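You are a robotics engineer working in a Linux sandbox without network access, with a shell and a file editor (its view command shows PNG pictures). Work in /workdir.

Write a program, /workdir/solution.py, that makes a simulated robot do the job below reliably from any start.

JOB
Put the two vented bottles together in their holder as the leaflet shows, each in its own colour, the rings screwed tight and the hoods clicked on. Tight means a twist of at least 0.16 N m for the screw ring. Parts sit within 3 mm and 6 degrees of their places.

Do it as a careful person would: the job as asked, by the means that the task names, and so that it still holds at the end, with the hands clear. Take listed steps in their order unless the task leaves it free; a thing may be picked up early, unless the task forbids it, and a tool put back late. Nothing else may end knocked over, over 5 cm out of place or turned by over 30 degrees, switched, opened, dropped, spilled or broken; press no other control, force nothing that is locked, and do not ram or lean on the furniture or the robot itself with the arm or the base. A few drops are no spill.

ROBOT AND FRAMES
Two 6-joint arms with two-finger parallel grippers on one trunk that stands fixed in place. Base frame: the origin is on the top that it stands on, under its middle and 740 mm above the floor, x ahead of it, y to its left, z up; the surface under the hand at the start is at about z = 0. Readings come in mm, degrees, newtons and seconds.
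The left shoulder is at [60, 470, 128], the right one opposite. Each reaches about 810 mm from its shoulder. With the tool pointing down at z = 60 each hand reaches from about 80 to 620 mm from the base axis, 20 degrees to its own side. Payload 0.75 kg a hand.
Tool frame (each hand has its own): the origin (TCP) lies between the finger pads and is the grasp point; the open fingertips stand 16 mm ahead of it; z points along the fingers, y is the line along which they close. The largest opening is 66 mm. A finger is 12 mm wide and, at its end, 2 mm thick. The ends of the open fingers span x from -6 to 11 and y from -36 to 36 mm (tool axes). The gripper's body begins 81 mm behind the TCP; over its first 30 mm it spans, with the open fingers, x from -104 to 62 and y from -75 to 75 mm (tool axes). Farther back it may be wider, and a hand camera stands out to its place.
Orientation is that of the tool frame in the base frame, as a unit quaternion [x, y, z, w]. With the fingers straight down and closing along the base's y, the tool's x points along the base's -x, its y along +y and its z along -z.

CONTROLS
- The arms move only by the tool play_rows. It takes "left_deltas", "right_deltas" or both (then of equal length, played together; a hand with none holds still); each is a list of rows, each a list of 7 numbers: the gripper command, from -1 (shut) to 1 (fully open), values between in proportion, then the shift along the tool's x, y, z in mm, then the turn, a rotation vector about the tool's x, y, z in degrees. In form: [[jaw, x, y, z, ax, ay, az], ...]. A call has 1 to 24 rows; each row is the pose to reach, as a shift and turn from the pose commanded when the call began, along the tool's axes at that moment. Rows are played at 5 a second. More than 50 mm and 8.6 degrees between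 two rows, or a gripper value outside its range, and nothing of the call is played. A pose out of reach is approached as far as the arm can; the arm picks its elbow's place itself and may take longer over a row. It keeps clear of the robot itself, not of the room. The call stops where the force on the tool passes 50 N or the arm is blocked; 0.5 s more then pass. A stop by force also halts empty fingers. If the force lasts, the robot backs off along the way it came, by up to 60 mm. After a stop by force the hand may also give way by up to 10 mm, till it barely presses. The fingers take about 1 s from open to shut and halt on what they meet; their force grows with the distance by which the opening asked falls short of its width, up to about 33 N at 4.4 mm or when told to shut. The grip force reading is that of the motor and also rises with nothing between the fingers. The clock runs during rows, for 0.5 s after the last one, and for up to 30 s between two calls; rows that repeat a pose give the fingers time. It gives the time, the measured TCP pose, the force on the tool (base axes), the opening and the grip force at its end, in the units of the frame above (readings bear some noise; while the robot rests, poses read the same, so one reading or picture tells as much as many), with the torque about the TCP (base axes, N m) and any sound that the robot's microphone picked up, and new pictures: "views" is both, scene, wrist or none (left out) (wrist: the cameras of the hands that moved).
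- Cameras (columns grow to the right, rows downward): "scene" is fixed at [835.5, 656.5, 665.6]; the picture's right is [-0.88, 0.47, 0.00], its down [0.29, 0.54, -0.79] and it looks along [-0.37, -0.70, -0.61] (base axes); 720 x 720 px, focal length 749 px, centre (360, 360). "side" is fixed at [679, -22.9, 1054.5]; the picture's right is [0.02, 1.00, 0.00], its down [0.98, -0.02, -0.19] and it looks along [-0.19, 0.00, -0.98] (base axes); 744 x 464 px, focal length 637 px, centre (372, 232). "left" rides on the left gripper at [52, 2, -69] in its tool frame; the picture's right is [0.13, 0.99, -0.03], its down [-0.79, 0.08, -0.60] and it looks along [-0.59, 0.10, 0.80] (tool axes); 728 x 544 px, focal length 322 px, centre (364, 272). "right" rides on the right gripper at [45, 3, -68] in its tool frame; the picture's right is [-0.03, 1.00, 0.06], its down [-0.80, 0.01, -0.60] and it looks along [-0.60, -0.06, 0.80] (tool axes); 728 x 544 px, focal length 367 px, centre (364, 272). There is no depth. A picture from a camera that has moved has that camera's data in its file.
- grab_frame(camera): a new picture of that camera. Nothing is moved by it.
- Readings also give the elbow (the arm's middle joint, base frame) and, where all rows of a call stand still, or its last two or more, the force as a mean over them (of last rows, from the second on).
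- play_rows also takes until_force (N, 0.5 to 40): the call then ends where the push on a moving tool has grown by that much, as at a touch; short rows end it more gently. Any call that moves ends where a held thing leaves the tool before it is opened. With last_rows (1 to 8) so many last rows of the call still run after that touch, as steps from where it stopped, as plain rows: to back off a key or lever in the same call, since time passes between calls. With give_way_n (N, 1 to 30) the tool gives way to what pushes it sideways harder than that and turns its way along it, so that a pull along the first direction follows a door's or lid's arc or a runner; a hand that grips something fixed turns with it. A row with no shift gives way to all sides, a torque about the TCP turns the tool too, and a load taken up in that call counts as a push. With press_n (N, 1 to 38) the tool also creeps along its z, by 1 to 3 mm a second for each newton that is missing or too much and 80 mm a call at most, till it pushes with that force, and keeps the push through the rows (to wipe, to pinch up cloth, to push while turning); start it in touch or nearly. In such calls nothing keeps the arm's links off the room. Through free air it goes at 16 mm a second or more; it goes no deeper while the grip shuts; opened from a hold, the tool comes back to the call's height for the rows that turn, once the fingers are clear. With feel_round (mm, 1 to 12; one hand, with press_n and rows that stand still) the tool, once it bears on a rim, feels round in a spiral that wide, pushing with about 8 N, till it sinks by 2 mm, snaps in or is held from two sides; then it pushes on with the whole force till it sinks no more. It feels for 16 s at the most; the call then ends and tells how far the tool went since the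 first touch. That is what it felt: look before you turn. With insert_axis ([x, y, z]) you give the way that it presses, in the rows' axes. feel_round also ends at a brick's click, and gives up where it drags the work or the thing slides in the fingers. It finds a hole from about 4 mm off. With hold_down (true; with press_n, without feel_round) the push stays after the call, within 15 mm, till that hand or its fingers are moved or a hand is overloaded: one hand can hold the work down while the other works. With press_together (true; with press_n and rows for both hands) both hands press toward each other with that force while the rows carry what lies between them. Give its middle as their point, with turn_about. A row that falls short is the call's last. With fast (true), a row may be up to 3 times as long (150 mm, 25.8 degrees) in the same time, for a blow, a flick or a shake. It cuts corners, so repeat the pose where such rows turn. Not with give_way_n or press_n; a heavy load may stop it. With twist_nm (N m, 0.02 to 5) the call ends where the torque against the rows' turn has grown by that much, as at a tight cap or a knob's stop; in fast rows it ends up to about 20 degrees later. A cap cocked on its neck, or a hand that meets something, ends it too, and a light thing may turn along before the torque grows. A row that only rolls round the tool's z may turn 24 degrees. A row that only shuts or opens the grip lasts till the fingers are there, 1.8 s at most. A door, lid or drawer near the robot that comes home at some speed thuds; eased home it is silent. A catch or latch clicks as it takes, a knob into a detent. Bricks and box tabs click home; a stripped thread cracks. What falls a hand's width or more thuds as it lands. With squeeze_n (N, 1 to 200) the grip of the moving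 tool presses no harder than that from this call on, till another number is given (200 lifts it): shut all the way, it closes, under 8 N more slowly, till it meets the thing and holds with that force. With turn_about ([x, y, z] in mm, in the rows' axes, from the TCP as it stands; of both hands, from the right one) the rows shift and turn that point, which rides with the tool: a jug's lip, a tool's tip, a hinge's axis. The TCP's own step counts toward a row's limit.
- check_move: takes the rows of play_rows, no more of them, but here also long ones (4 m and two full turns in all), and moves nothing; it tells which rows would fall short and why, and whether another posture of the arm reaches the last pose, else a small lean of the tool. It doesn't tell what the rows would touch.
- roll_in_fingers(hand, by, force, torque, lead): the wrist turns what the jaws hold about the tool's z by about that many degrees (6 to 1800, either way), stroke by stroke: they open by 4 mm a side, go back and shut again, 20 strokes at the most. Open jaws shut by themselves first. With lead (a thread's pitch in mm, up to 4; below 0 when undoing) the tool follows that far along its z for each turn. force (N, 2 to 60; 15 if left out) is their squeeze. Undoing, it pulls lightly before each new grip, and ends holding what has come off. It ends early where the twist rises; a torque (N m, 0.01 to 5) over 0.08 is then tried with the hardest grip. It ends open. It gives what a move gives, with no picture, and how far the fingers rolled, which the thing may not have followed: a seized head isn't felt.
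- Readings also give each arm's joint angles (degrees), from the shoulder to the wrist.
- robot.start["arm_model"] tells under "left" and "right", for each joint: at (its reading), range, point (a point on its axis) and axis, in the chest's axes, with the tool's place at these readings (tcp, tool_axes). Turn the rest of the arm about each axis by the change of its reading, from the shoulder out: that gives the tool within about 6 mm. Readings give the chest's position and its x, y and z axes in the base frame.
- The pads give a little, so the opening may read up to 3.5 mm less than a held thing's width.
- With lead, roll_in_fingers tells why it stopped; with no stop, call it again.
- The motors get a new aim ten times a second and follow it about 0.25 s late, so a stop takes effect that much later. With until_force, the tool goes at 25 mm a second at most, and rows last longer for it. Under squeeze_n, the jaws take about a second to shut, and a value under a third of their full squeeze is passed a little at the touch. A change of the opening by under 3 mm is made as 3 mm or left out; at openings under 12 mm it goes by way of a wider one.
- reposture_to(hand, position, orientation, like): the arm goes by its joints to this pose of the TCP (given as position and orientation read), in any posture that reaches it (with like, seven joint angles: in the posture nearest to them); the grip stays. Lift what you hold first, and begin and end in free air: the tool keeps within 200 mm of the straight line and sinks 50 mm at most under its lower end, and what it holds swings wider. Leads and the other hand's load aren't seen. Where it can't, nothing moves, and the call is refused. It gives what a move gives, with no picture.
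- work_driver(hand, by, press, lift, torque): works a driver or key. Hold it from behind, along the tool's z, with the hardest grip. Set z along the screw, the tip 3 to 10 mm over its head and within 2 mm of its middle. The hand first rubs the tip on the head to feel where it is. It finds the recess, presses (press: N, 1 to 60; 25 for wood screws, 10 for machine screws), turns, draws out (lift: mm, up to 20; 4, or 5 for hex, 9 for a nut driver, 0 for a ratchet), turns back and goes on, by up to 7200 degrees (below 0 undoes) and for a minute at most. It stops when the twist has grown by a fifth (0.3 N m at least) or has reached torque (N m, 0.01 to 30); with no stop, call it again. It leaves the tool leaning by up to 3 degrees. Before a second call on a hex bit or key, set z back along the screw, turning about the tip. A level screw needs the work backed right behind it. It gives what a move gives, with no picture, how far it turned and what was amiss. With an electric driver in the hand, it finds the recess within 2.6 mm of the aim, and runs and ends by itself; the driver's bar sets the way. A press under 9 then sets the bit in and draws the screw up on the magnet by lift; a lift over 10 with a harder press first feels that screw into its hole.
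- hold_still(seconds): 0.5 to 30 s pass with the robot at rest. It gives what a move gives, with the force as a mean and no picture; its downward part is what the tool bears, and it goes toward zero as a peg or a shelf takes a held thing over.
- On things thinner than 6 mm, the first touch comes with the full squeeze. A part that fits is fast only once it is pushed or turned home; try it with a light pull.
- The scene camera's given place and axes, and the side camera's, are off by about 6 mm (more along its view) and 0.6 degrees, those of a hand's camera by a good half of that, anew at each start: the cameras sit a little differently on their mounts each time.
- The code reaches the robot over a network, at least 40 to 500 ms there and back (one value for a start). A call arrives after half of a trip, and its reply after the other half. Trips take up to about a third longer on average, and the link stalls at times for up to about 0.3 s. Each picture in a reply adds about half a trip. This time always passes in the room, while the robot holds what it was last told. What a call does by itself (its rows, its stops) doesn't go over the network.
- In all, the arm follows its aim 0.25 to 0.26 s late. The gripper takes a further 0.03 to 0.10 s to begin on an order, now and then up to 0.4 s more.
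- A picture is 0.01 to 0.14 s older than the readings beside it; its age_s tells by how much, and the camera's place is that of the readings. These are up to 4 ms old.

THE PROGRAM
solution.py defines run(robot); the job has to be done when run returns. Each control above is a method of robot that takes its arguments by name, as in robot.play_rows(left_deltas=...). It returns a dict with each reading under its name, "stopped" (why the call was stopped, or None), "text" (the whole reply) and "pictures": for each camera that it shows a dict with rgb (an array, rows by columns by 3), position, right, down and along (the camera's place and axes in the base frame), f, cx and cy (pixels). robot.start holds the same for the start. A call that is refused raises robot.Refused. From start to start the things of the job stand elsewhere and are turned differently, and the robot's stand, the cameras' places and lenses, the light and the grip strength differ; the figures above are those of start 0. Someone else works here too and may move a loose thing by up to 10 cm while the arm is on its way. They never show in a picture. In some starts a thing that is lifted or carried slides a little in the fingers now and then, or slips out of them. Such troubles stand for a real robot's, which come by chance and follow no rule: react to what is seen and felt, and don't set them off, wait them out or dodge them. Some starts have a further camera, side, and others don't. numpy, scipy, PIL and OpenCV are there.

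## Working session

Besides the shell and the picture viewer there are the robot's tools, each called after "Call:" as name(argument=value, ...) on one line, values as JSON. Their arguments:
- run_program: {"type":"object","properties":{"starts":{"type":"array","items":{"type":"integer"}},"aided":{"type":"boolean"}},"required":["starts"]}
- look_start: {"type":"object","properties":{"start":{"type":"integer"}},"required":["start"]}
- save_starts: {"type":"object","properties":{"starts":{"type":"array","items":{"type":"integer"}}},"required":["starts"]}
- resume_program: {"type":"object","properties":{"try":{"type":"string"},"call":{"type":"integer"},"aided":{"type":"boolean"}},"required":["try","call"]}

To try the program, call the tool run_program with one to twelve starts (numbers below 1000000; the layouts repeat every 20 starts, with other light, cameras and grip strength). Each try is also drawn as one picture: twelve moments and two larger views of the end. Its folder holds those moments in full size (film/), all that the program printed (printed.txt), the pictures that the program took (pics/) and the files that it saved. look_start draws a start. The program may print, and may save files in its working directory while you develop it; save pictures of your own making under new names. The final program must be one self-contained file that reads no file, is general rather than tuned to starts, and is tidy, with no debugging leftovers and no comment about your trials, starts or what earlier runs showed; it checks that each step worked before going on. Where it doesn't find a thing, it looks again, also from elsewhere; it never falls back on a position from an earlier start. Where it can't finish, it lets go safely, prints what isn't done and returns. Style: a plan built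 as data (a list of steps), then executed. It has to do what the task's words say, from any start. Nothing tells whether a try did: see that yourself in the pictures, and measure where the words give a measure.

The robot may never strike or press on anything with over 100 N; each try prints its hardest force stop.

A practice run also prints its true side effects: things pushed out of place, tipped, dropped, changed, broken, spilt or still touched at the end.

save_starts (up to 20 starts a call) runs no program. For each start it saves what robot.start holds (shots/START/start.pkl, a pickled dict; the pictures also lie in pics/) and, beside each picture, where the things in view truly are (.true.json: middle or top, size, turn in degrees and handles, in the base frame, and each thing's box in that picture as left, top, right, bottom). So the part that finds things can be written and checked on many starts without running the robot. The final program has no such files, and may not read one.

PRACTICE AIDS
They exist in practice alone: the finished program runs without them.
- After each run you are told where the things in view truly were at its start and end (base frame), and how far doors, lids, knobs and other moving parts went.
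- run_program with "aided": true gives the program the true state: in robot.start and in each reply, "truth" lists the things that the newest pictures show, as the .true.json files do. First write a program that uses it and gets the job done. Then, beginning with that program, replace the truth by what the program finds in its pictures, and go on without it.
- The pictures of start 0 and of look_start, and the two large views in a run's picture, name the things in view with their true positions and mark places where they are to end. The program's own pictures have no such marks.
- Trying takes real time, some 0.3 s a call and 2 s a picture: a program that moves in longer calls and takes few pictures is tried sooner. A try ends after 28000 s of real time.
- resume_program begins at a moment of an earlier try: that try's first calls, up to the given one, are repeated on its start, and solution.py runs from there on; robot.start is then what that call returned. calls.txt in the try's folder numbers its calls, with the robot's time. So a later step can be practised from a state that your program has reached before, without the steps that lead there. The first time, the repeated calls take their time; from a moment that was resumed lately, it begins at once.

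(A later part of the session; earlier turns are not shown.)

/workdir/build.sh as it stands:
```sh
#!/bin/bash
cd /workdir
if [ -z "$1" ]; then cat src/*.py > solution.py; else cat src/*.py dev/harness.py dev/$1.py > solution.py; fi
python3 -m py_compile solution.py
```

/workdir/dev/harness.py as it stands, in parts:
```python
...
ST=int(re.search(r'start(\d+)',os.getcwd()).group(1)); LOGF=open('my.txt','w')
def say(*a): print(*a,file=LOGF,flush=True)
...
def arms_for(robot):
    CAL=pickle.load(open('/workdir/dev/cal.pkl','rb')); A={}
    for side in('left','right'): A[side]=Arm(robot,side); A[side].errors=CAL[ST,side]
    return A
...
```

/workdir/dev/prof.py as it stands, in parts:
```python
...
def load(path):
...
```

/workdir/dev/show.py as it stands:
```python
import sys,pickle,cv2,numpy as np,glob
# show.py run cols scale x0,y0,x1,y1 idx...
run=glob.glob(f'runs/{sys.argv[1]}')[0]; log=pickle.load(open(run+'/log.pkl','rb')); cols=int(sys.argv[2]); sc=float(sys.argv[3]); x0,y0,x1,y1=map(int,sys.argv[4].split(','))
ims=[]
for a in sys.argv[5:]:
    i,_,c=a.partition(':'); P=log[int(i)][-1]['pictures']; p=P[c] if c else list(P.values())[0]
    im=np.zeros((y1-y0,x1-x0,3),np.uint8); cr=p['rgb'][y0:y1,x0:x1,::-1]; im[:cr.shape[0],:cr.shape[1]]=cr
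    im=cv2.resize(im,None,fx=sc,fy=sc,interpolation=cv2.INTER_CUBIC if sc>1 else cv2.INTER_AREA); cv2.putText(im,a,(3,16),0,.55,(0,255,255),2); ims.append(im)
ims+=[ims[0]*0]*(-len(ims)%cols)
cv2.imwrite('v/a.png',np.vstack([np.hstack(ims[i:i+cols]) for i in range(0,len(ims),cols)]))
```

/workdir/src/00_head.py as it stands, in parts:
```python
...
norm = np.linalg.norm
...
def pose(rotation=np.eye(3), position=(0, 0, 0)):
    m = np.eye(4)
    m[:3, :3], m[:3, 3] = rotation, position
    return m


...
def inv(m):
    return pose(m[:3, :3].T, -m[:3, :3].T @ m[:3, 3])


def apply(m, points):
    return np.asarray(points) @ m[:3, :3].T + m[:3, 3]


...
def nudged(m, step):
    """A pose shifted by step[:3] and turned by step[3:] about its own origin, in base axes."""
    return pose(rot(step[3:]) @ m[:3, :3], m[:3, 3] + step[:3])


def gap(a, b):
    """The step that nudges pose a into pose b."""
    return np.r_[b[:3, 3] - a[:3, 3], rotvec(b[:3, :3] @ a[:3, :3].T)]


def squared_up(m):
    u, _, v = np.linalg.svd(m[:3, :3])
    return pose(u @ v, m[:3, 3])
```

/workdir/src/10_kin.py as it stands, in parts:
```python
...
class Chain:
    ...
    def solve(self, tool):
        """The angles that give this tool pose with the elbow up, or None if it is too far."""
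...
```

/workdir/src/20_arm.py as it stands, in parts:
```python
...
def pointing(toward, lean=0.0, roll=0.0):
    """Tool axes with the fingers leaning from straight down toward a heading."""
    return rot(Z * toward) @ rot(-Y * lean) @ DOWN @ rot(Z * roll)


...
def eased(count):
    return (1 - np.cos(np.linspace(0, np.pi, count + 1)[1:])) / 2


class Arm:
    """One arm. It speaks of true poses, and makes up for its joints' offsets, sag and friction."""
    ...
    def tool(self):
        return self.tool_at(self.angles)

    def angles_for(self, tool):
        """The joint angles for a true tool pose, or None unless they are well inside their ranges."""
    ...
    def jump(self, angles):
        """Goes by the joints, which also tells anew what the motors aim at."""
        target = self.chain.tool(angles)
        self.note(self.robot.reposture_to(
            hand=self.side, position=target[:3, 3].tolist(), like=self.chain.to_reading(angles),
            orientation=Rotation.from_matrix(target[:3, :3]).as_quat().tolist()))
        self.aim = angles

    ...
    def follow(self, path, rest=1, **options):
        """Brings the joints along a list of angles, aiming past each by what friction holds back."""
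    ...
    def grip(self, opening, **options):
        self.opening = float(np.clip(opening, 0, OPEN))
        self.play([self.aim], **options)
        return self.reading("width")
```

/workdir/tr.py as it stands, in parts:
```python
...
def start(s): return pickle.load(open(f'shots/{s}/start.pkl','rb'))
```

View /workdir/v/a.png

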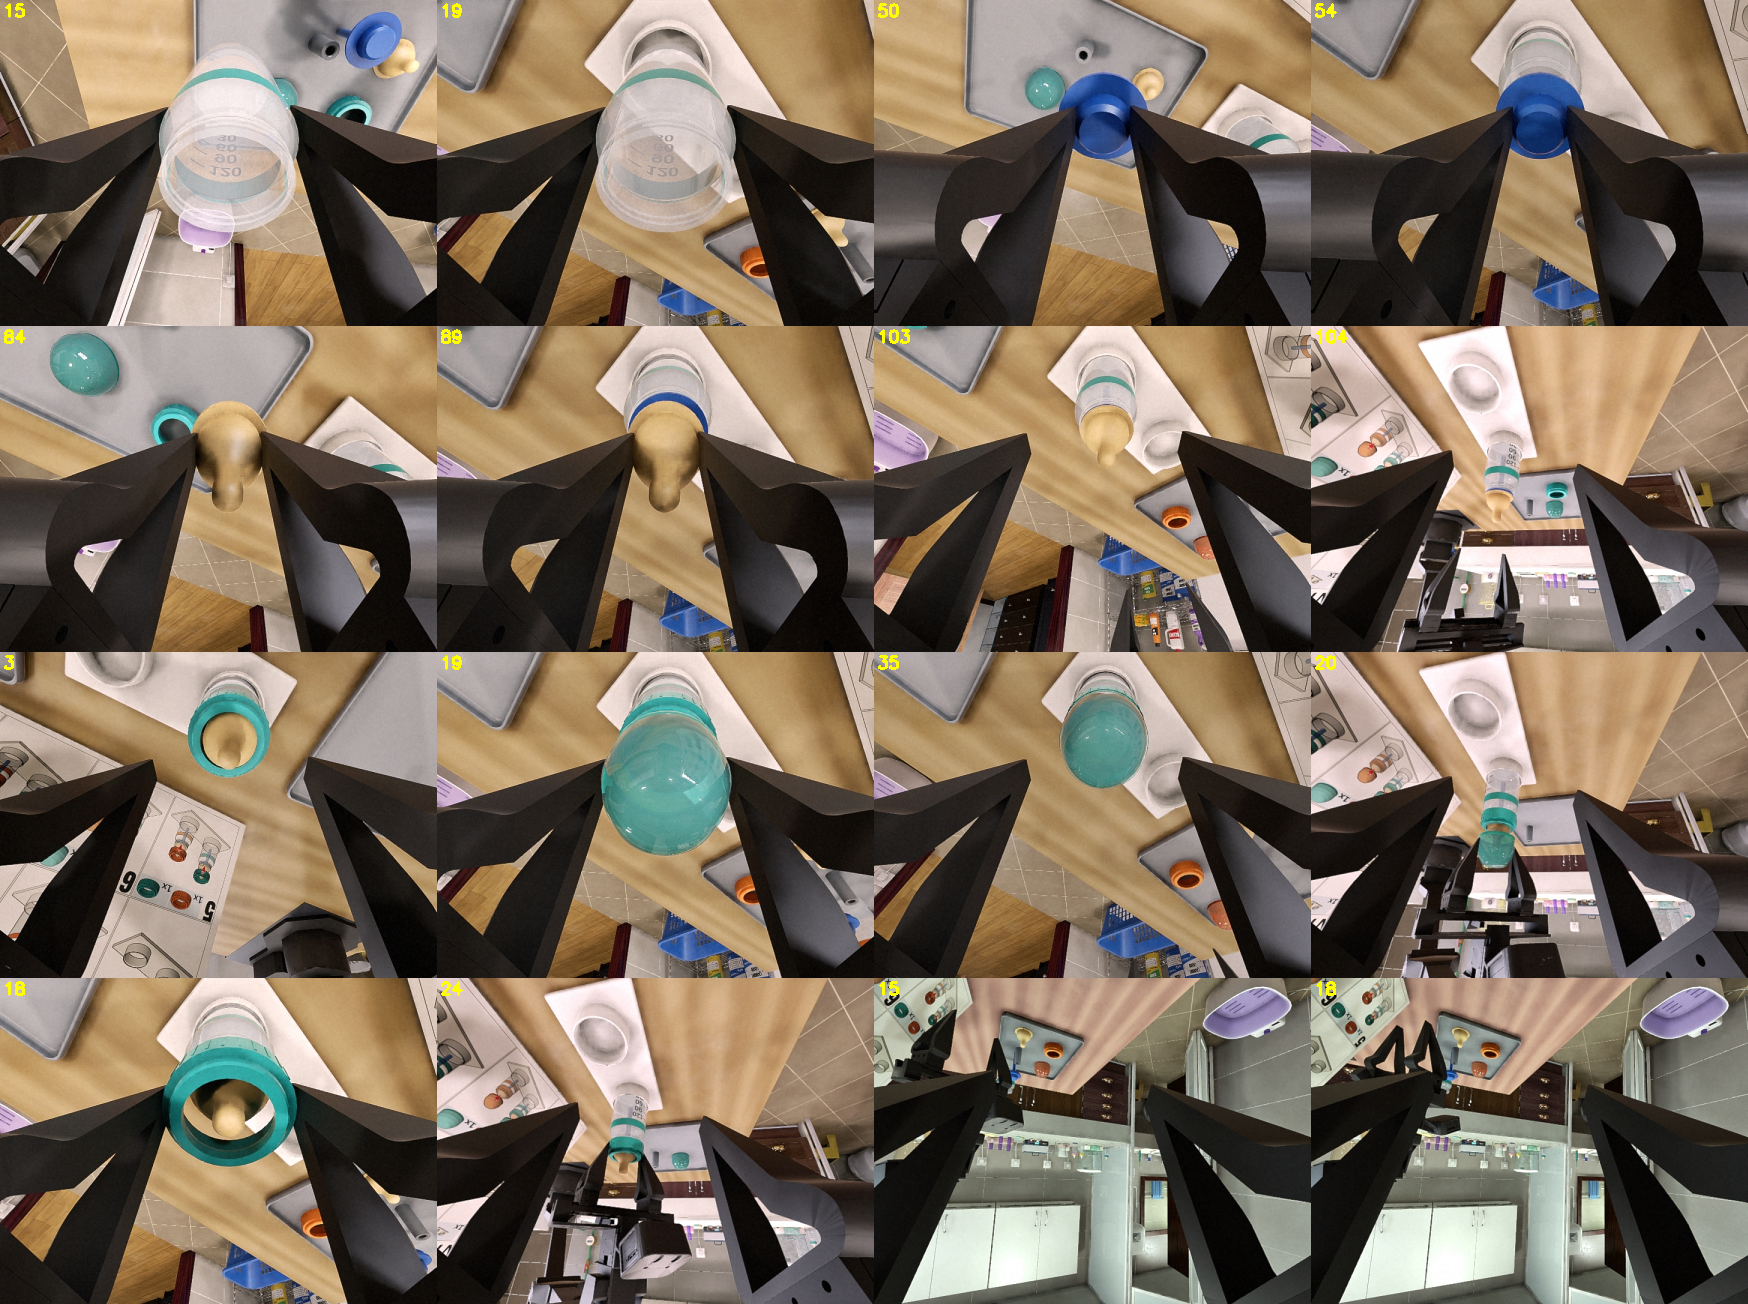

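```bash
cd /workdir && cat > dev/e8.py <<'E'
STATIONS=[(350,310,290,0,-10,0),(400,290,260,0,0,-40),(440,200,260,0,0,-85),(520,170,250,-33,25,-135),(600,300,250,-17,35,-165),(500,400,220,90,15,-115),(400,330,250,0,0,-85)]
def jgo(a,q,**k):
    q0=a.angles; w=gap(a.chain.tool(q0),a.chain.tool(q)); n=int(1.57*max(norm(w[:3])/35,abs(q-q0).sum()/9,norm(w[3:])/6))+2
    return a.follow([q0+(q-q0)*t for t in eased(n)],**k)
def experiment(robot):
    A=arms_for(robot) if ST in(0,5,10) else {s:Arm(robot,s) for s in('left','right')}
    def Q(a,st):
        g=1 if a.side=='left' else -1; x,y,z,t,l,f=st
        return a.chain.solve(pose(pointing(t*g,l,(t-f)*g),[x,y*g,z]))
    for a in A.values(): a.jump(Q(a,STATIONS[0]))
    for a in A.values():
        for st in STATIONS:
            jgo(a,Q(a,st)); robot.grab_frame(camera=a.side); say(a.angles)
    if ST!=10: return
    a,b=A['right'],A['left']
    P=lambda r:a.angles_for(pose(pointing(45,45,r),[500,-30,130]))
    jgo(a,P(0)); jgo(b,b.angles_for(pose(pointing(-40,25,90),[545,60,225])))
    for r in range(-150,151,30):
        jgo(a,P(r)); robot.grab_frame(camera='left')
    jgo(a,P(0))
    for w in (45,25): a.grip(w); robot.grab_frame(camera='left'); robot.grab_frame(camera='right')
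E
./build.sh e8
```

```text
(no output)
```

Call:
run_program(starts=[10,1,5,7,11,13,14,17,18,19], aided=true)

```text
start 10: the program ran to its end; ended at 73 s after 32 calls; force stops 0; side effects: none; picture: runs/011_start10/film.png
truly, at the start (base frame, mm): twin bottle holder middle [444.0, -7.0, 9.0], turned 93.0 degrees; vented bottle middle [385.0, 364.0, 46.0], turned -100.0 degrees; vent tube middle [490.0, -316.0, 39.0], turned 72.0 degrees; latex teat middle [473.0, -231.0, 17.0], turned -144.0 degrees; vented bottle middle [478.0, -381.0, 46.0], turned -124.0 degrees; vent tube middle [568.0, 320.0, 7.0], turned 179.0 degrees; latex teat middle [409.0, 194.0, 17.0], turned 93.0 degrees; screw ring middle [548.0, -225.0, 8.0], turned 140.0 degrees; bottle hood middle [465.0, 326.0, 17.0], turned -172.0 degrees; screw ring middle [486.0, 230.0, 8.0], turned 168.0 degrees; bottle hood middle [556.0, -317.0, 17.0], turned -152.0 degrees; leaflet middle [216.0, 17.0, 126.0], turned 100.0 degrees; bottle parts tray middle [526.0, -292.0, 18.0], turned 103.0 degrees; bottle parts tray middle [449.0, 279.0, 18.0], turned 93.0 degrees
truly, at the end (base frame, mm): twin bottle holder middle [444.0, -7.0, 9.0], turned 93.0 degrees; vented bottle middle [385.0, 364.0, 46.0], turned -100.0 degrees; vent tube middle [490.0, -316.0, 39.0], turned 72.0 degrees; latex teat middle [473.0, -231.0, 17.0], turned -144.0 degrees; vented bottle middle [478.0, -381.0, 46.0], turned -124.0 degrees; vent tube middle [568.0, 320.0, 7.0], turned 179.0 degrees; latex teat middle [409.0, 194.0, 17.0], turned 93.0 degrees; screw ring middle [548.0, -225.0, 8.0], turned 140.0 degrees; bottle hood middle [465.0, 326.0, 17.0], turned -172.0 degrees; screw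 ring middle [486.0, 230.0, 8.0], turned 168.0 degrees; bottle hood middle [556.0, -317.0, 17.0], turned -152.0 degrees; bottle parts tray middle [449.0, 279.0, 18.0], turned 93.0 degrees; leaflet middle [216.0, 17.0, 126.0], turned 100.0 degrees; bottle parts tray middle [526.0, -292.0, 18.0], turned 103.0 degrees

start 1: the program ran to its end; ended at 59 s after 30 calls; force stops 0; side effects: none; picture: runs/011_start1/film.png
truly, at the start (base frame, mm): twin bottle holder middle [381.0, -38.0, 8.0], turned 97.0 degrees; vented bottle middle [442.0, -393.0, 43.0], turned -134.0 degrees; vent tube middle [459.0, -328.0, 36.0], turned 153.0 degrees; latex teat middle [412.0, -257.0, 15.0], turned -153.0 degrees; vented bottle middle [317.0, 317.0, 43.0], turned -48.0 degrees; vent tube middle [312.0, 249.0, 36.0], turned -132.0 degrees; latex teat middle [323.0, 171.0, 15.0], turned 97.0 degrees; screw ring middle [387.0, 169.0, 6.0], turned -142.0 degrees; bottle hood middle [516.0, -373.0, 15.0], turned 155.0 degrees; screw ring middle [522.0, -269.0, 6.0], turned 117.0 degrees; bottle hood middle [484.0, 293.0, 12.0], turned -17.0 degrees; bottle parts tray middle [355.0, 255.0, 16.0], turned 97.0 degrees; leaflet middle [164.0, 1.0, 125.0], turned 95.0 degrees; bottle parts tray middle [478.0, -331.0, 16.0], turned 103.0 degrees
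truly, at the end (base frame, mm): twin bottle holder middle [381.0, -38.0, 8.0], turned 97.0 degrees; vented bottle middle [442.0, -393.0, 43.0], turned -134.0 degrees; vent tube middle [459.0, -328.0, 36.0], turned 153.0 degrees; latex teat middle [412.0, -257.0, 15.0], turned -153.0 degrees; vented bottle middle [317.0, 317.0, 43.0], turned -48.0 degrees; vent tube middle [312.0, 249.0, 36.0], turned -132.0 degrees; latex teat middle [323.0, 171.0, 15.0], turned 97.0 degrees; screw ring middle [387.0, 169.0, 6.0], turned -142.0 degrees; bottle hood middle [516.0, -373.0, 15.0], turned 155.0 degrees; screw ring middle [522.0, -269.0, 6.0], turned 117.0 degrees; bottle hood middle [484.0, 293.0, 12.0], turned -17.0 degrees; bottle parts tray middle [478.0, -331.0, 16.0], turned 103.0 degrees; bottle parts tray middle [355.0, 255.0, 16.0], turned 97.0 degrees; leaflet middle [164.0, 1.0, 125.0], turned 95.0 degrees

start 5: the program ran to its end; ended at 64 s after 30 calls; force stops 0; side effects: none; picture: runs/011_start5/film.png
truly, at the start (base frame, mm): twin bottle holder middle [530.0, -80.0, 13.0], turned -108.0 degrees; vented bottle middle [433.0, -452.0, 49.0], turned -117.0 degrees; vent tube middle [453.0, -375.0, 43.0], turned -16.0 degrees; latex teat middle [468.0, -276.0, 21.0], turned -21.0 degrees; vented bottle middle [514.0, 326.0, 49.0], turned 118.0 degrees; vent tube middle [435.0, 250.0, 15.0], turned -122.0 degrees; latex teat middle [477.0, 168.0, 21.0], turned 87.0 degrees; screw ring middle [558.0, 213.0, 12.0], turned -29.0 degrees; bottle hood middle [578.0, 279.0, 21.0], turned 109.0 degrees; screw ring middle [547.0, -308.0, 12.0], turned -91.0 degrees; bottle hood middle [535.0, -422.0, 21.0], turned 109.0 degrees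; leaflet middle [264.0, -14.0, 131.0], turned 92.0 degrees; bottle parts tray middle [504.0, -361.0, 21.0], turned 85.0 degrees
truly, at the end (base frame, mm): twin bottle holder middle [530.0, -80.0, 13.0], turned -108.0 degrees; vented bottle middle [433.0, -452.0, 49.0], turned -117.0 degrees; vent tube middle [453.0, -375.0, 43.0], turned -16.0 degrees; latex teat middle [468.0, -276.0, 21.0], turned -21.0 degrees; vented bottle middle [514.0, 326.0, 49.0], turned 118.0 degrees; vent tube middle [435.0, 250.0, 15.0], turned -122.0 degrees; latex teat middle [477.0, 168.0, 21.0], turned 87.0 degrees; screw ring middle [558.0, 213.0, 12.0], turned -29.0 degrees; bottle hood middle [578.0, 279.0, 21.0], turned 109.0 degrees; screw ring middle [547.0, -308.0, 12.0], turned -91.0 degrees; bottle hood middle [535.0, -422.0, 21.0], turned 109.0 degrees; bottle parts tray middle [504.0, -361.0, 21.0], turned 85.0 degrees; bottle parts tray middle [524.0, 247.0, 21.0], turned 87.0 degrees; leaflet middle [264.0, -14.0, 131.0], turned 92.0 degrees

start 7: the program ran to its end; ended at 58 s after 30 calls; force stops 0; side effects: none; picture: runs/011_start7/film.png
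truly, at the start (base frame, mm): twin bottle holder middle [405.0, -65.0, 11.0], turned 92.0 degrees; vented bottle middle [384.0, -455.0, 46.0], turned 161.0 degrees; vent tube middle [430.0, -355.0, 40.0], turned -129.0 degrees; latex teat middle [408.0, -279.0, 18.0], turned 113.0 degrees; vented bottle middle [369.0, 313.0, 46.0], turned -130.0 degrees; vent tube middle [268.0, 299.0, 30.0], turned 146.0 degrees; latex teat middle [374.0, 138.0, 18.0], turned 92.0 degrees; screw ring middle [446.0, 161.0, 9.0], turned -169.0 degrees; bottle hood middle [442.0, 264.0, 18.0], turned 38.0 degrees; screw ring middle [482.0, -318.0, 9.0], turned 101.0 degrees; bottle hood middle [478.0, -445.0, 18.0], turned -124.0 degrees; leaflet middle [184.0, -120.0, 128.0], turned 90.0 degrees; bottle parts tray middle [414.0, 221.0, 19.0], turned 92.0 degrees; bottle parts tray middle [455.0, -376.0, 19.0], turned 85.0 degrees
truly, at the end (base frame, mm): twin bottle holder middle [405.0, -65.0, 11.0], turned 92.0 degrees; vented bottle middle [384.0, -455.0, 46.0], turned 161.0 degrees; vent tube middle [430.0, -355.0, 40.0], turned -129.0 degrees; latex teat middle [408.0, -279.0, 18.0], turned 113.0 degrees; vented bottle middle [369.0, 313.0, 46.0], turned -130.0 degrees; vent tube middle [268.0, 299.0, 30.0], turned 146.0 degrees; latex teat middle [374.0, 138.0, 18.0], turned 92.0 degrees; screw ring middle [446.0, 161.0, 9.0], turned -169.0 degrees; bottle hood middle [442.0, 264.0, 18.0], turned 38.0 degrees; screw ring middle [482.0, -318.0, 9.0], turned 101.0 degrees; bottle hood middle [478.0, -445.0, 18.0], turned -124.0 degrees; bottle parts tray middle [455.0, -376.0, 19.0], turned 85.0 degrees; bottle parts tray middle [414.0, 221.0, 19.0], turned 92.0 degrees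; leaflet middle [184.0, -120.0, 128.0], turned 90.0 degrees

start 11: the program ran to its end; ended at 58 s after 30 calls; force stops 0; side effects: none; picture: runs/011_start11/film.png
truly, at the start (base frame, mm): twin bottle holder middle [411.0, 8.0, 15.0], turned 91.0 degrees; vented bottle middle [424.0, -376.0, 51.0], turned -77.0 degrees; vent tube middle [402.0, -308.0, 44.0], turned -35.0 degrees; latex teat middle [429.0, -238.0, 22.0], turned -125.0 degrees; vented bottle middle [401.0, 363.0, 51.0], turned -20.0 degrees; vent tube middle [460.0, 290.0, 16.0], turned -74.0 degrees; latex teat middle [385.0, 211.0, 22.0], turned 91.0 degrees; screw ring middle [504.0, -248.0, 13.0], turned -25.0 degrees; bottle hood middle [516.0, -328.0, 22.0], turned 111.0 degrees; screw ring middle [521.0, 276.0, 14.0], turned 1.0 degrees; bottle hood middle [564.0, 379.0, 19.0], turned -91.0 degrees; leaflet middle [189.0, -50.0, 132.0], turned 89.0 degrees; bottle parts tray middle [427.0, 293.0, 23.0], turned 91.0 degrees; bottle parts tray middle [465.0, -300.0, 23.0], turned 85.0 degrees
truly, at the end (base frame, mm): twin bottle holder middle [411.0, 8.0, 15.0], turned 91.0 degrees; vented bottle middle [424.0, -376.0, 51.0], turned -77.0 degrees; vent tube middle [402.0, -308.0, 44.0], turned -35.0 degrees; latex teat middle [429.0, -238.0, 22.0], turned -125.0 degrees; vented bottle middle [401.0, 363.0, 51.0], turned -20.0 degrees; vent tube middle [460.0, 290.0, 16.0], turned -74.0 degrees; latex teat middle [385.0, 211.0, 22.0], turned 91.0 degrees; screw ring middle [504.0, -248.0, 13.0], turned -25.0 degrees; bottle hood middle [516.0, -328.0, 22.0], turned 111.0 degrees; screw ring middle [521.0, 276.0, 14.0], turned 1.0 degrees; bottle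 hood middle [564.0, 379.0, 19.0], turned -91.0 degrees; bottle parts tray middle [427.0, 293.0, 23.0], turned 91.0 degrees; bottle parts tray middle [465.0, -300.0, 23.0], turned 85.0 degrees; leaflet middle [189.0, -50.0, 132.0], turned 89.0 degrees

start 13: the program ran to its end; ended at 58 s after 30 calls; force stops 0; side effects: none; picture: runs/011_start13/film.png
truly, at the start (base frame, mm): twin bottle holder middle [453.0, -45.0, 10.0], turned 86.0 degrees; vented bottle middle [518.0, 271.0, 47.0], turned -48.0 degrees; vent tube middle [391.0, -328.0, 41.0], turned -20.0 degrees; latex teat middle [412.0, -242.0, 18.0], turned 86.0 degrees; vented bottle middle [386.0, -394.0, 47.0], turned -6.0 degrees; vent tube middle [575.0, 359.0, 14.0], turned 49.0 degrees; latex teat middle [502.0, 161.0, 18.0], turned 115.0 degrees; screw ring middle [496.0, -260.0, 8.0], turned 116.0 degrees; bottle hood middle [471.0, -387.0, 18.0], turned 77.0 degrees; screw ring middle [607.0, 154.0, 8.0], turned 43.0 degrees; bottle hood middle [599.0, 280.0, 18.0], turned -116.0 degrees; leaflet middle [231.0, -45.0, 126.0], turned 85.0 degrees; bottle parts tray middle [451.0, -331.0, 18.0], turned 86.0 degrees; bottle parts tray middle [548.0, 228.0, 18.0], turned 92.0 degrees
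truly, at the end (base frame, mm): twin bottle holder middle [453.0, -45.0, 10.0], turned 86.0 degrees; vented bottle middle [518.0, 271.0, 47.0], turned -48.0 degrees; vent tube middle [391.0, -328.0, 41.0], turned -20.0 degrees; latex teat middle [412.0, -242.0, 18.0], turned 86.0 degrees; vented bottle middle [386.0, -394.0, 47.0], turned -6.0 degrees; vent tube middle [575.0, 359.0, 14.0], turned 49.0 degrees; latex teat middle [502.0, 161.0, 18.0], turned 115.0 degrees; screw ring middle [496.0, -260.0, 8.0], turned 116.0 degrees; bottle hood middle [471.0, -387.0, 18.0], turned 77.0 degrees; screw ring middle [607.0, 154.0, 8.0], turned 43.0 degrees; bottle hood middle [599.0, 280.0, 18.0], turned -116.0 degrees; bottle parts tray middle [451.0, -331.0, 18.0], turned 86.0 degrees; bottle parts tray middle [548.0, 228.0, 18.0], turned 92.0 degrees; leaflet middle [231.0, -45.0, 126.0], turned 85.0 degrees

start 14: the program ran to its end; ended at 66 s after 30 calls; force stops 0; side effects: none; picture: runs/011_start14/film.png
truly, at the start (base frame, mm): twin bottle holder middle [502.0, 1.0, 12.0], turned -100.0 degrees; vented bottle middle [430.0, -424.0, 50.0], turned 88.0 degrees; vent tube middle [459.0, -345.0, 43.0], turned 178.0 degrees; latex teat middle [465.0, -267.0, 20.0], turned -52.0 degrees; vented bottle middle [482.0, 308.0, 50.0], turned 45.0 degrees; vent tube middle [578.0, 375.0, 14.0], turned -92.0 degrees; latex teat middle [465.0, 182.0, 20.0], turned 86.0 degrees; screw ring middle [555.0, 211.0, 11.0], turned -154.0 degrees; bottle hood middle [546.0, -373.0, 20.0], turned 163.0 degrees; screw ring middle [535.0, -282.0, 11.0], turned 10.0 degrees; bottle hood middle [657.0, 309.0, 16.0], turned 67.0 degrees; leaflet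 middle [264.0, 6.0, 129.0], turned 81.0 degrees; bottle parts tray middle [506.0, -339.0, 21.0], turned 80.0 degrees
truly, at the end (base frame, mm): twin bottle holder middle [502.0, 1.0, 12.0], turned -100.0 degrees; vented bottle middle [430.0, -424.0, 50.0], turned 88.0 degrees; vent tube middle [459.0, -345.0, 43.0], turned 178.0 degrees; latex teat middle [465.0, -267.0, 20.0], turned -52.0 degrees; vented bottle middle [482.0, 308.0, 50.0], turned 45.0 degrees; vent tube middle [578.0, 375.0, 14.0], turned -92.0 degrees; latex teat middle [465.0, 182.0, 20.0], turned 86.0 degrees; screw ring middle [555.0, 211.0, 11.0], turned -154.0 degrees; bottle hood middle [546.0, -373.0, 20.0], turned 163.0 degrees; screw ring middle [535.0, -282.0, 11.0], turned 10.0 degrees; bottle hood middle [657.0, 309.0, 16.0], turned 67.0 degrees; bottle parts tray middle [506.0, -339.0, 21.0], turned 80.0 degrees; bottle parts tray middle [515.0, 265.0, 21.0], turned 86.0 degrees; leaflet middle [264.0, 6.0, 129.0], turned 81.0 degrees

start 17: the program ran to its end; ended at 58 s after 30 calls; force stops 0; side effects: none; picture: runs/011_start17/film.png
truly, at the start (base frame, mm): twin bottle holder middle [429.0, 56.0, 8.0], turned 96.0 degrees; vented bottle middle [372.0, 423.0, 43.0], turned 116.0 degrees; vent tube middle [492.0, -205.0, 37.0], turned -147.0 degrees; latex teat middle [466.0, -151.0, 16.0], turned -1.0 degrees; vented bottle middle [452.0, -302.0, 43.0], turned 172.0 degrees; vent tube middle [395.0, 314.0, 37.0], turned 4.0 degrees; latex teat middle [395.0, 262.0, 16.0], turned 101.0 degrees; screw ring middle [487.0, 277.0, 7.0], turned -105.0 degrees; bottle hood middle [531.0, -282.0, 16.0], turned 100.0 degrees; screw ring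 middle [553.0, -203.0, 7.0], turned -12.0 degrees; bottle hood middle [495.0, 365.0, 16.0], turned 97.0 degrees; leaflet middle [211.0, 88.0, 126.0], turned 90.0 degrees; bottle parts tray middle [515.0, -224.0, 16.0], turned 90.0 degrees; bottle parts tray middle [439.0, 335.0, 16.0], turned 98.0 degrees
truly, at the end (base frame, mm): twin bottle holder middle [429.0, 56.0, 8.0], turned 96.0 degrees; vented bottle middle [372.0, 423.0, 43.0], turned 116.0 degrees; vent tube middle [492.0, -205.0, 37.0], turned -147.0 degrees; latex teat middle [466.0, -151.0, 16.0], turned -1.0 degrees; vented bottle middle [452.0, -302.0, 43.0], turned 172.0 degrees; vent tube middle [395.0, 314.0, 37.0], turned 4.0 degrees; latex teat middle [395.0, 262.0, 16.0], turned 101.0 degrees; screw ring middle [487.0, 277.0, 7.0], turned -105.0 degrees; bottle hood middle [531.0, -282.0, 16.0], turned 100.0 degrees; screw ring middle [553.0, -203.0, 7.0], turned -12.0 degrees; bottle hood middle [495.0, 365.0, 16.0], turned 97.0 degrees; bottle parts tray middle [439.0, 335.0, 16.0], turned 98.0 degrees; bottle parts tray middle [515.0, -224.0, 16.0], turned 90.0 degrees; leaflet middle [211.0, 88.0, 126.0], turned 90.0 degrees

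start 18: the program ran to its end; ended at 61 s after 30 calls; force stops 0; side effects: none; picture: runs/011_start18/film.png
truly, at the start (base frame, mm): twin bottle holder middle [424.0, 52.0, 15.0], turned 93.0 degrees; vented bottle middle [436.0, -382.0, 53.0], turned 71.0 degrees; vent tube middle [449.0, -273.0, 46.0], turned 100.0 degrees; latex teat middle [433.0, -179.0, 23.0], turned -146.0 degrees; vented bottle middle [357.0, 415.0, 53.0], turned 76.0 degrees; vent tube middle [543.0, 392.0, 18.0], turned 116.0 degrees; latex teat middle [385.0, 234.0, 23.0], turned 93.0 degrees; screw ring middle [485.0, 277.0, 13.0], turned -1.0 degrees; bottle hood middle [434.0, 432.0, 23.0], turned -1.0 degrees; screw ring middle [512.0, -218.0, 13.0], turned -160.0 degrees; bottle hood middle [532.0, -318.0, 23.0], turned -102.0 degrees; bottle parts tray middle [426.0, 324.0, 23.0], turned 93.0 degrees; leaflet middle [194.0, 55.0, 131.0], turned 98.0 degrees; bottle parts tray middle [481.0, -284.0, 23.0], turned 90.0 degrees
truly, at the end (base frame, mm): twin bottle holder middle [424.0, 52.0, 15.0], turned 93.0 degrees; vented bottle middle [436.0, -382.0, 53.0], turned 71.0 degrees; vent tube middle [449.0, -273.0, 46.0], turned 100.0 degrees; latex teat middle [433.0, -179.0, 23.0], turned -146.0 degrees; vented bottle middle [357.0, 415.0, 53.0], turned 76.0 degrees; vent tube middle [543.0, 392.0, 18.0], turned 116.0 degrees; latex teat middle [385.0, 234.0, 23.0], turned 93.0 degrees; screw ring middle [485.0, 277.0, 13.0], turned -1.0 degrees; bottle hood middle [434.0, 432.0, 23.0], turned -1.0 degrees; screw ring middle [512.0, -218.0, 13.0], turned -160.0 degrees; bottle hood middle [532.0, -318.0, 23.0], turned -102.0 degrees; bottle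 parts tray middle [426.0, 324.0, 23.0], turned 93.0 degrees; bottle parts tray middle [481.0, -284.0, 23.0], turned 90.0 degrees; leaflet middle [194.0, 55.0, 131.0], turned 98.0 degrees

start 19: the program ran to its end; ended at 60 s after 30 calls; force stops 0; side effects: none; picture: runs/011_start19/film.png
truly, at the start (base frame, mm): twin bottle holder middle [437.0, -59.0, 9.0], turned 91.0 degrees; vented bottle middle [375.0, 298.0, 47.0], turned -152.0 degrees; vent tube middle [407.0, -383.0, 40.0], turned -115.0 degrees; latex teat middle [412.0, -290.0, 17.0], turned -3.0 degrees; vented bottle middle [414.0, -472.0, 47.0], turned -51.0 degrees; vent tube middle [548.0, 294.0, 12.0], turned 64.0 degrees; latex teat middle [385.0, 134.0, 17.0], turned 91.0 degrees; screw ring middle [506.0, -284.0, 7.0], turned 90.0 degrees; bottle hood middle [528.0, -388.0, 17.0], turned 114.0 degrees; screw ring middle [445.0, 208.0, 7.0], turned 96.0 degrees; bottle hood middle [487.0, 268.0, 17.0], turned -109.0 degrees; leaflet middle [192.0, -106.0, 125.0], turned 88.0 degrees; bottle parts tray middle [429.0, 221.0, 18.0], turned 91.0 degrees; bottle parts tray middle [469.0, -369.0, 18.0], turned 97.0 degrees
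truly, at the end (base frame, mm): twin bottle holder middle [437.0, -59.0, 9.0], turned 91.0 degrees; vented bottle middle [375.0, 298.0, 47.0], turned -152.0 degrees; vent tube middle [407.0, -383.0, 40.0], turned -115.0 degrees; latex teat middle [412.0, -290.0, 17.0], turned -3.0 degrees; vented bottle middle [414.0, -472.0, 47.0], turned -51.0 degrees; vent tube middle [548.0, 294.0, 12.0], turned 64.0 degrees; latex teat middle [385.0, 134.0, 17.0], turned 91.0 degrees; screw ring middle [506.0, -284.0, 7.0], turned 90.0 degrees; bottle hood middle [528.0, -388.0, 17.0], turned 114.0 degrees; screw ring middle [445.0, 208.0, 7.0], turned 96.0 degrees; bottle hood middle [487.0, 268.0, 17.0], turned -109.0 degrees; bottle parts tray middle [469.0, -369.0, 18.0], turned 97.0 degrees; bottle parts tray middle [429.0, 221.0, 18.0], turned 91.0 degrees; leaflet middle [192.0, -106.0, 125.0], turned 88.0 degrees
```

```bash
cd /workdir
python3 dev/show.py 011_start18 7 .37 0,0,728,544 4 6 8 10 12 14 16 18 20 22 24 26 28 30; cp v/a.png v/b.png; python3 dev/show.py 011_start14 7 .37 0,0,728,544 4 6 8 10 12 14 16; cp v/a.png v/c.png; python3 dev/show.py 011_start7 7 .37 0,0,728,544 4 6 8 10 12 14 16; cp v/a.png v/d.png;  python3 dev/show.py 011_start1 7 .37 0,0,728,544 4 6 8 10 12 14 16; python3 -c "
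import cv2,numpy as np
r=lambda n:cv2.imread(f'v/{n}.png')
cv2.imwrite('v/a.png',np.vstack([r('b'),r('c'),r('d'),r('a')]))"; tail -22 runs/011_start10/my.txt; python3 -c "
import pickle
l=pickle.load(open('/workdir/runs/011_start10/log.pkl','rb')); r=l[4][2]; print({k:v for k,v in r.items() if k not in('pictures','truth','text')}); print({k:v for k,v in r['pictures']['left'].items() if k!='rgb'}); print(l[3][2]['left_position'],l[3][2]['left_orientation'])"
```

```text
[  33.2  -56.5   47.4   -0.1   74.1 -101.8]
[  17.7  -60.1   56.3   -0.3   59.0 -147.3]
[  15.4  -58.9   54.2  -14.4   98.2 -101.7]
[ 22.4 -77.3  72.8  -0.1  94.0 -62.9]
Traceback (most recent call last):
  File "solution.py", line 314, in run
    try: experiment(spy)
         ~~~~~~~~~~^^^^^
  File "solution.py", line 345, in experiment
    jgo(a,P(0)); jgo(b,b.angles_for(pose(pointing(-40,25,90),[545,60,225])))
                 ~~~^^^^^^^^^^^^^^^^^^^^^^^^^^^^^^^^^^^^^^^^^^^^^^^^^^^^^^^^
  File "solution.py", line 331, in jgo
    q0=a.angles; w=gap(a.chain.tool(q0),a.chain.tool(q)); n=int(1.57*max(norm(w[:3])/35,abs(q-q0).sum()/9,norm(w[3:])/6))+2
                                        ~~~~~~~~~~~~^^^
  File "solution.py", line 127, in tool
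    return self.frames(angles)[-1] @ self.TOOL
           ~~~~~~~~~~~^^^^^^^^
  File "solution.py", line 120, in frames
    for axis, angle, length in zip(self.AXES, angles, self.links):
                               ~~~^^^^^^^^^^^^^^^^^^^^^^^^^^^^^^^
TypeError: 'NoneType' object is not iterable

{'stopped': None, 'taken': '', 'wall': 5.779858827590942}
{'position': array([311.4, 308.3, 371.2]), 'right': array([-0.1263,  0.9885, -0.0828]), 'down': array([0.8911, 0.1498, 0.4284]), 'along': array([ 0.4359, -0.0196, -0.8998]), 'f': 393.3, 'cx': 364.0, 'cy': 272.0, 'age_s': 0.083}
[349.2, 309.5, 290.3] [-0.001, 0.996, 0.001, -0.087]
```

View /workdir/v/a.png

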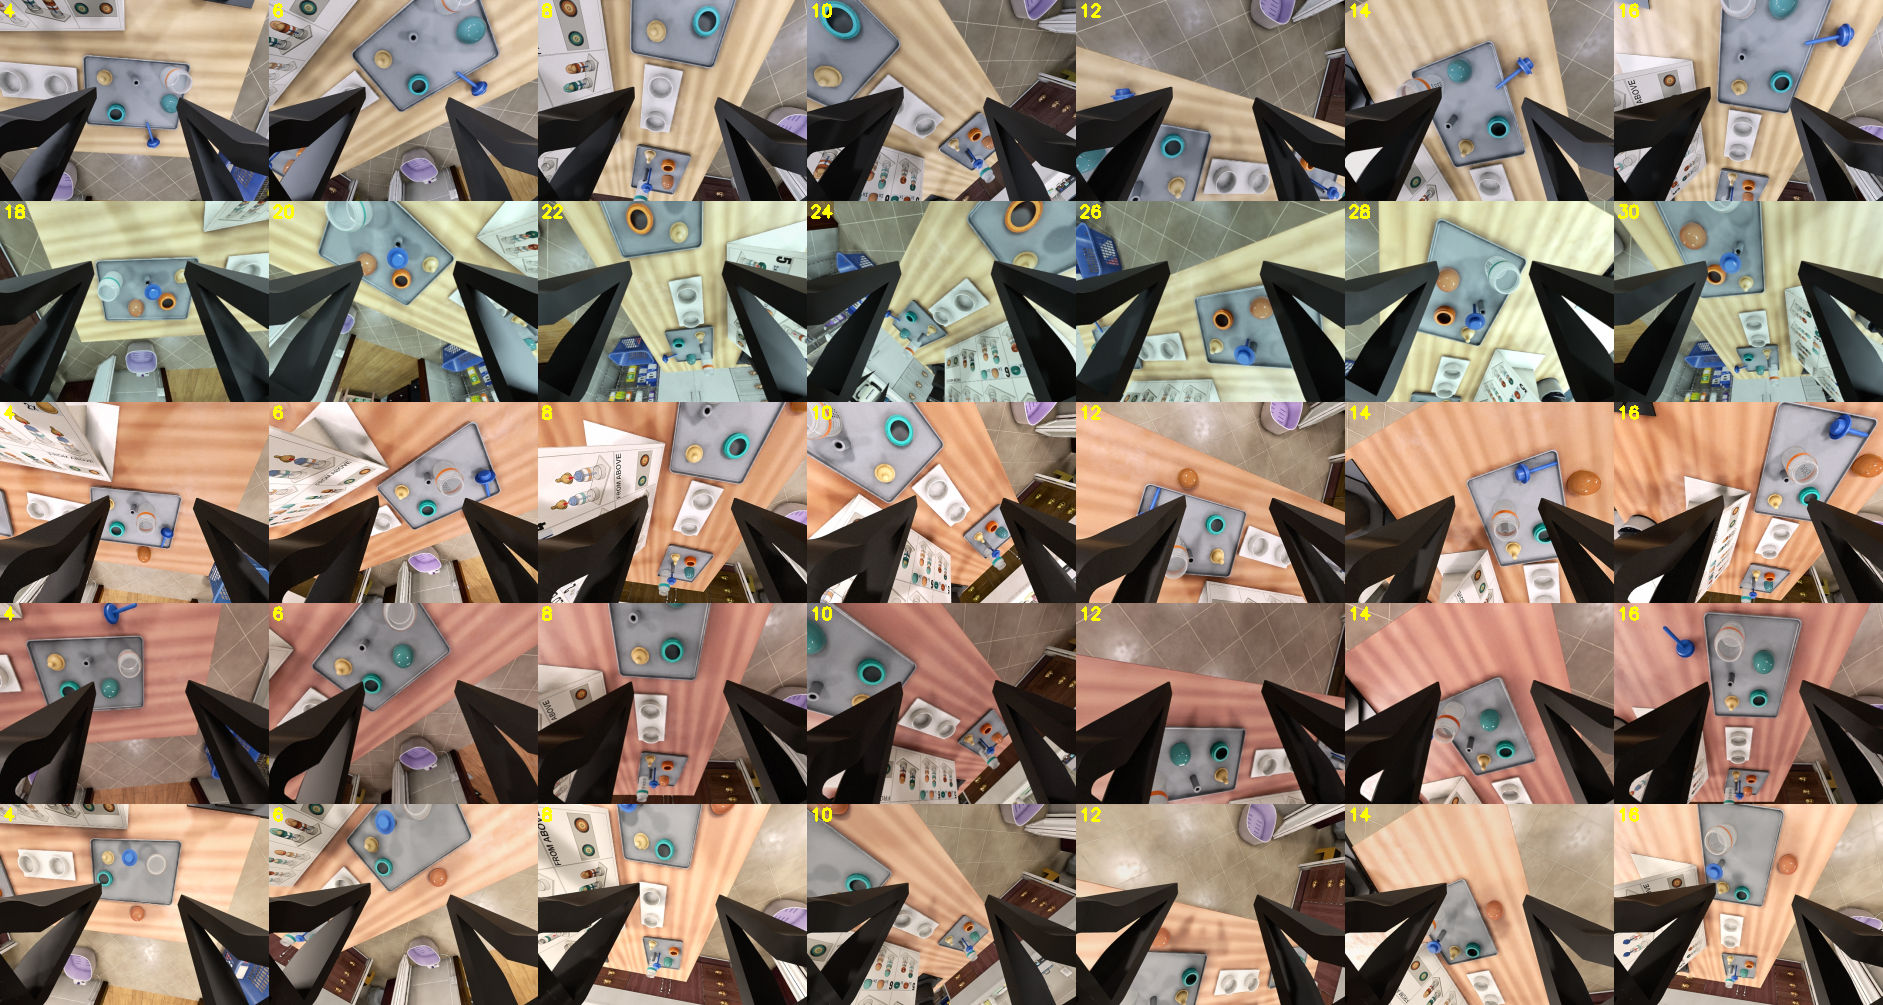

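```bash
cd /workdir && cat > dev/fing.py <<'E'
import pickle
for f in ('00_head','10_kin','20_arm'): exec(open(f'/workdir/src/{f}.py').read())
CAL=pickle.load(open('dev/cal.pkl','rb')); ims=[]
print(open('dev/kerr2.py').read()[:1500])
for s,side,i in ((10,'left',4),(5,'right',18)):
    log=pickle.load(open(f'runs/011_start{s}/log.pkl','rb')); r=log[i-1][2]; p=log[i][2]['pictures'][side]
    read=pose(Rotation.from_quat(r[side+'_orientation']).as_matrix(),r[side+'_position']); C=squared_up(pose(np.array([p['right'],p['down'],p['along']]).T,p['position']))
    M=nudged(inv(read)@C,CAL[s,side][12:]); print(M[:3,3],CAL[s,side].round(1),r[side+'_width'])
    for y in(-33,33):
        xx,zz=np.meshgrid(np.arange(-30,30,1/7),np.arange(25,-75,-1/7)); q=apply(inv(M),np.stack([xx,xx*0+y,zz],-1)); uv=q[...,:2]/q[...,2:]*p['f']+[363.5,271.5]
        im=cv2.remap(p['rgb'][...,::-1],uv.astype(np.float32),None,cv2.INTER_CUBIC); im=(255*(im/255)**.5).astype(np.uint8)
        for x in range(-30,30,10):
            for z in range(20,-75,-10): cv2.circle(im,((x+30)*7,(25-z)*7),3 if x==z==0 else 1,(0,0,255),-1)
        ims.append(im)
cv2.imwrite('v/a.png',np.hstack(ims))
E
python3 dev/fing.py
```

```text
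from prof import *
from scipy.optimize import least_squares
np.set_printoptions(precision=2,floatmode='fixed',suppress=True,linewidth=200)
D=pickle.load(open('dev/prof.pkl','rb'))
def grav(ch,a):
    F=ch.frames(a); sh=ch.shoulder; el=F[1][:3,3]; wr=F[2][:3,3]; T_=F[5]@ch.TOOL
    ms=[(1,.8,(sh+el)/2),(2,.8,(el+wr)/2),(4,.3,apply(T_,[0,0,-160])),(5,.6,apply(T_,[-10,0,-100]))]
    o=[sh,sh,el,wr,wr,wr]
    return np.array([sum(m*np.cross(p-o[j],-Z)@(F[j][:3,:3]@ch.AXES[j]) for k,m,p in ms if k>=j)*.00981 for j in range(6)])
CAL={}
for st,(s,O,Vs,model) in zip((0,5,10),D):
  for side in('left','right'):
    ch=Chain(model[side],np.array([0,0,128.])); vs=[]
    for v in Vs:
        if v['side']!=side: continue
        sd=np.sqrt(np.diag(np.linalg.inv(v['H']+np.eye(6)*1e-6))); v['sd']=sd
        if sd[:3].max()<.8 and np.mean(np.concatenate([p[2] for p in v['pts']]))>.12: vs.append(v); v['a']=ch.solve(v['read']); v['g']=grav(ch,v['a'])
    vs=[v for v in vs if abs(v['a']-ch.from_reading(v['q'])).max()<30]
    0 and print(side,len(vs),'fk err',np.abs([gap(ch.tool(ch.from_reading(v['q'])),v['read']) for v in vs]).max(0),ch.upper.round(1),ch.fore.round(1),ch.hand.round(1))
    for name,use in [('off+cam+base',[0,1,4])]:
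        sig=np.array([[3]*6,[3,3,3,.4,.4,.4],[6,6,6,4,4,4],[.01,.3,.5,1,1,1],[4,4,4,.3,.3,.3],[.5]*6])*np.array([1 if i in use else 1e-6 for i in range(6)])[:,None]
        def res(x,full=False):
            x=x.reshape(6,6); p=x*sig; out=[]
            for v in vs:

[ 46.71213076  -2.04478428 -73.30200316] [-0.3  0.1  0.3  0.9  0.9  2.6  4.3 -0.7  0.9 -0.1  0.1 -0.  -4.5 -1.1
 -0.2  0.3 -0.2  0.1] 66.1
[ 49.98141992   1.73700314 -66.69496589] [-0.4 -0.1 -0.2  1.2 -1.3  0.9 -5.1 -0.5 -1.4  0.2  0.1 -0.  -3.1 -3.1
  1.9  0.  -0.3  0.1] 65.9
```

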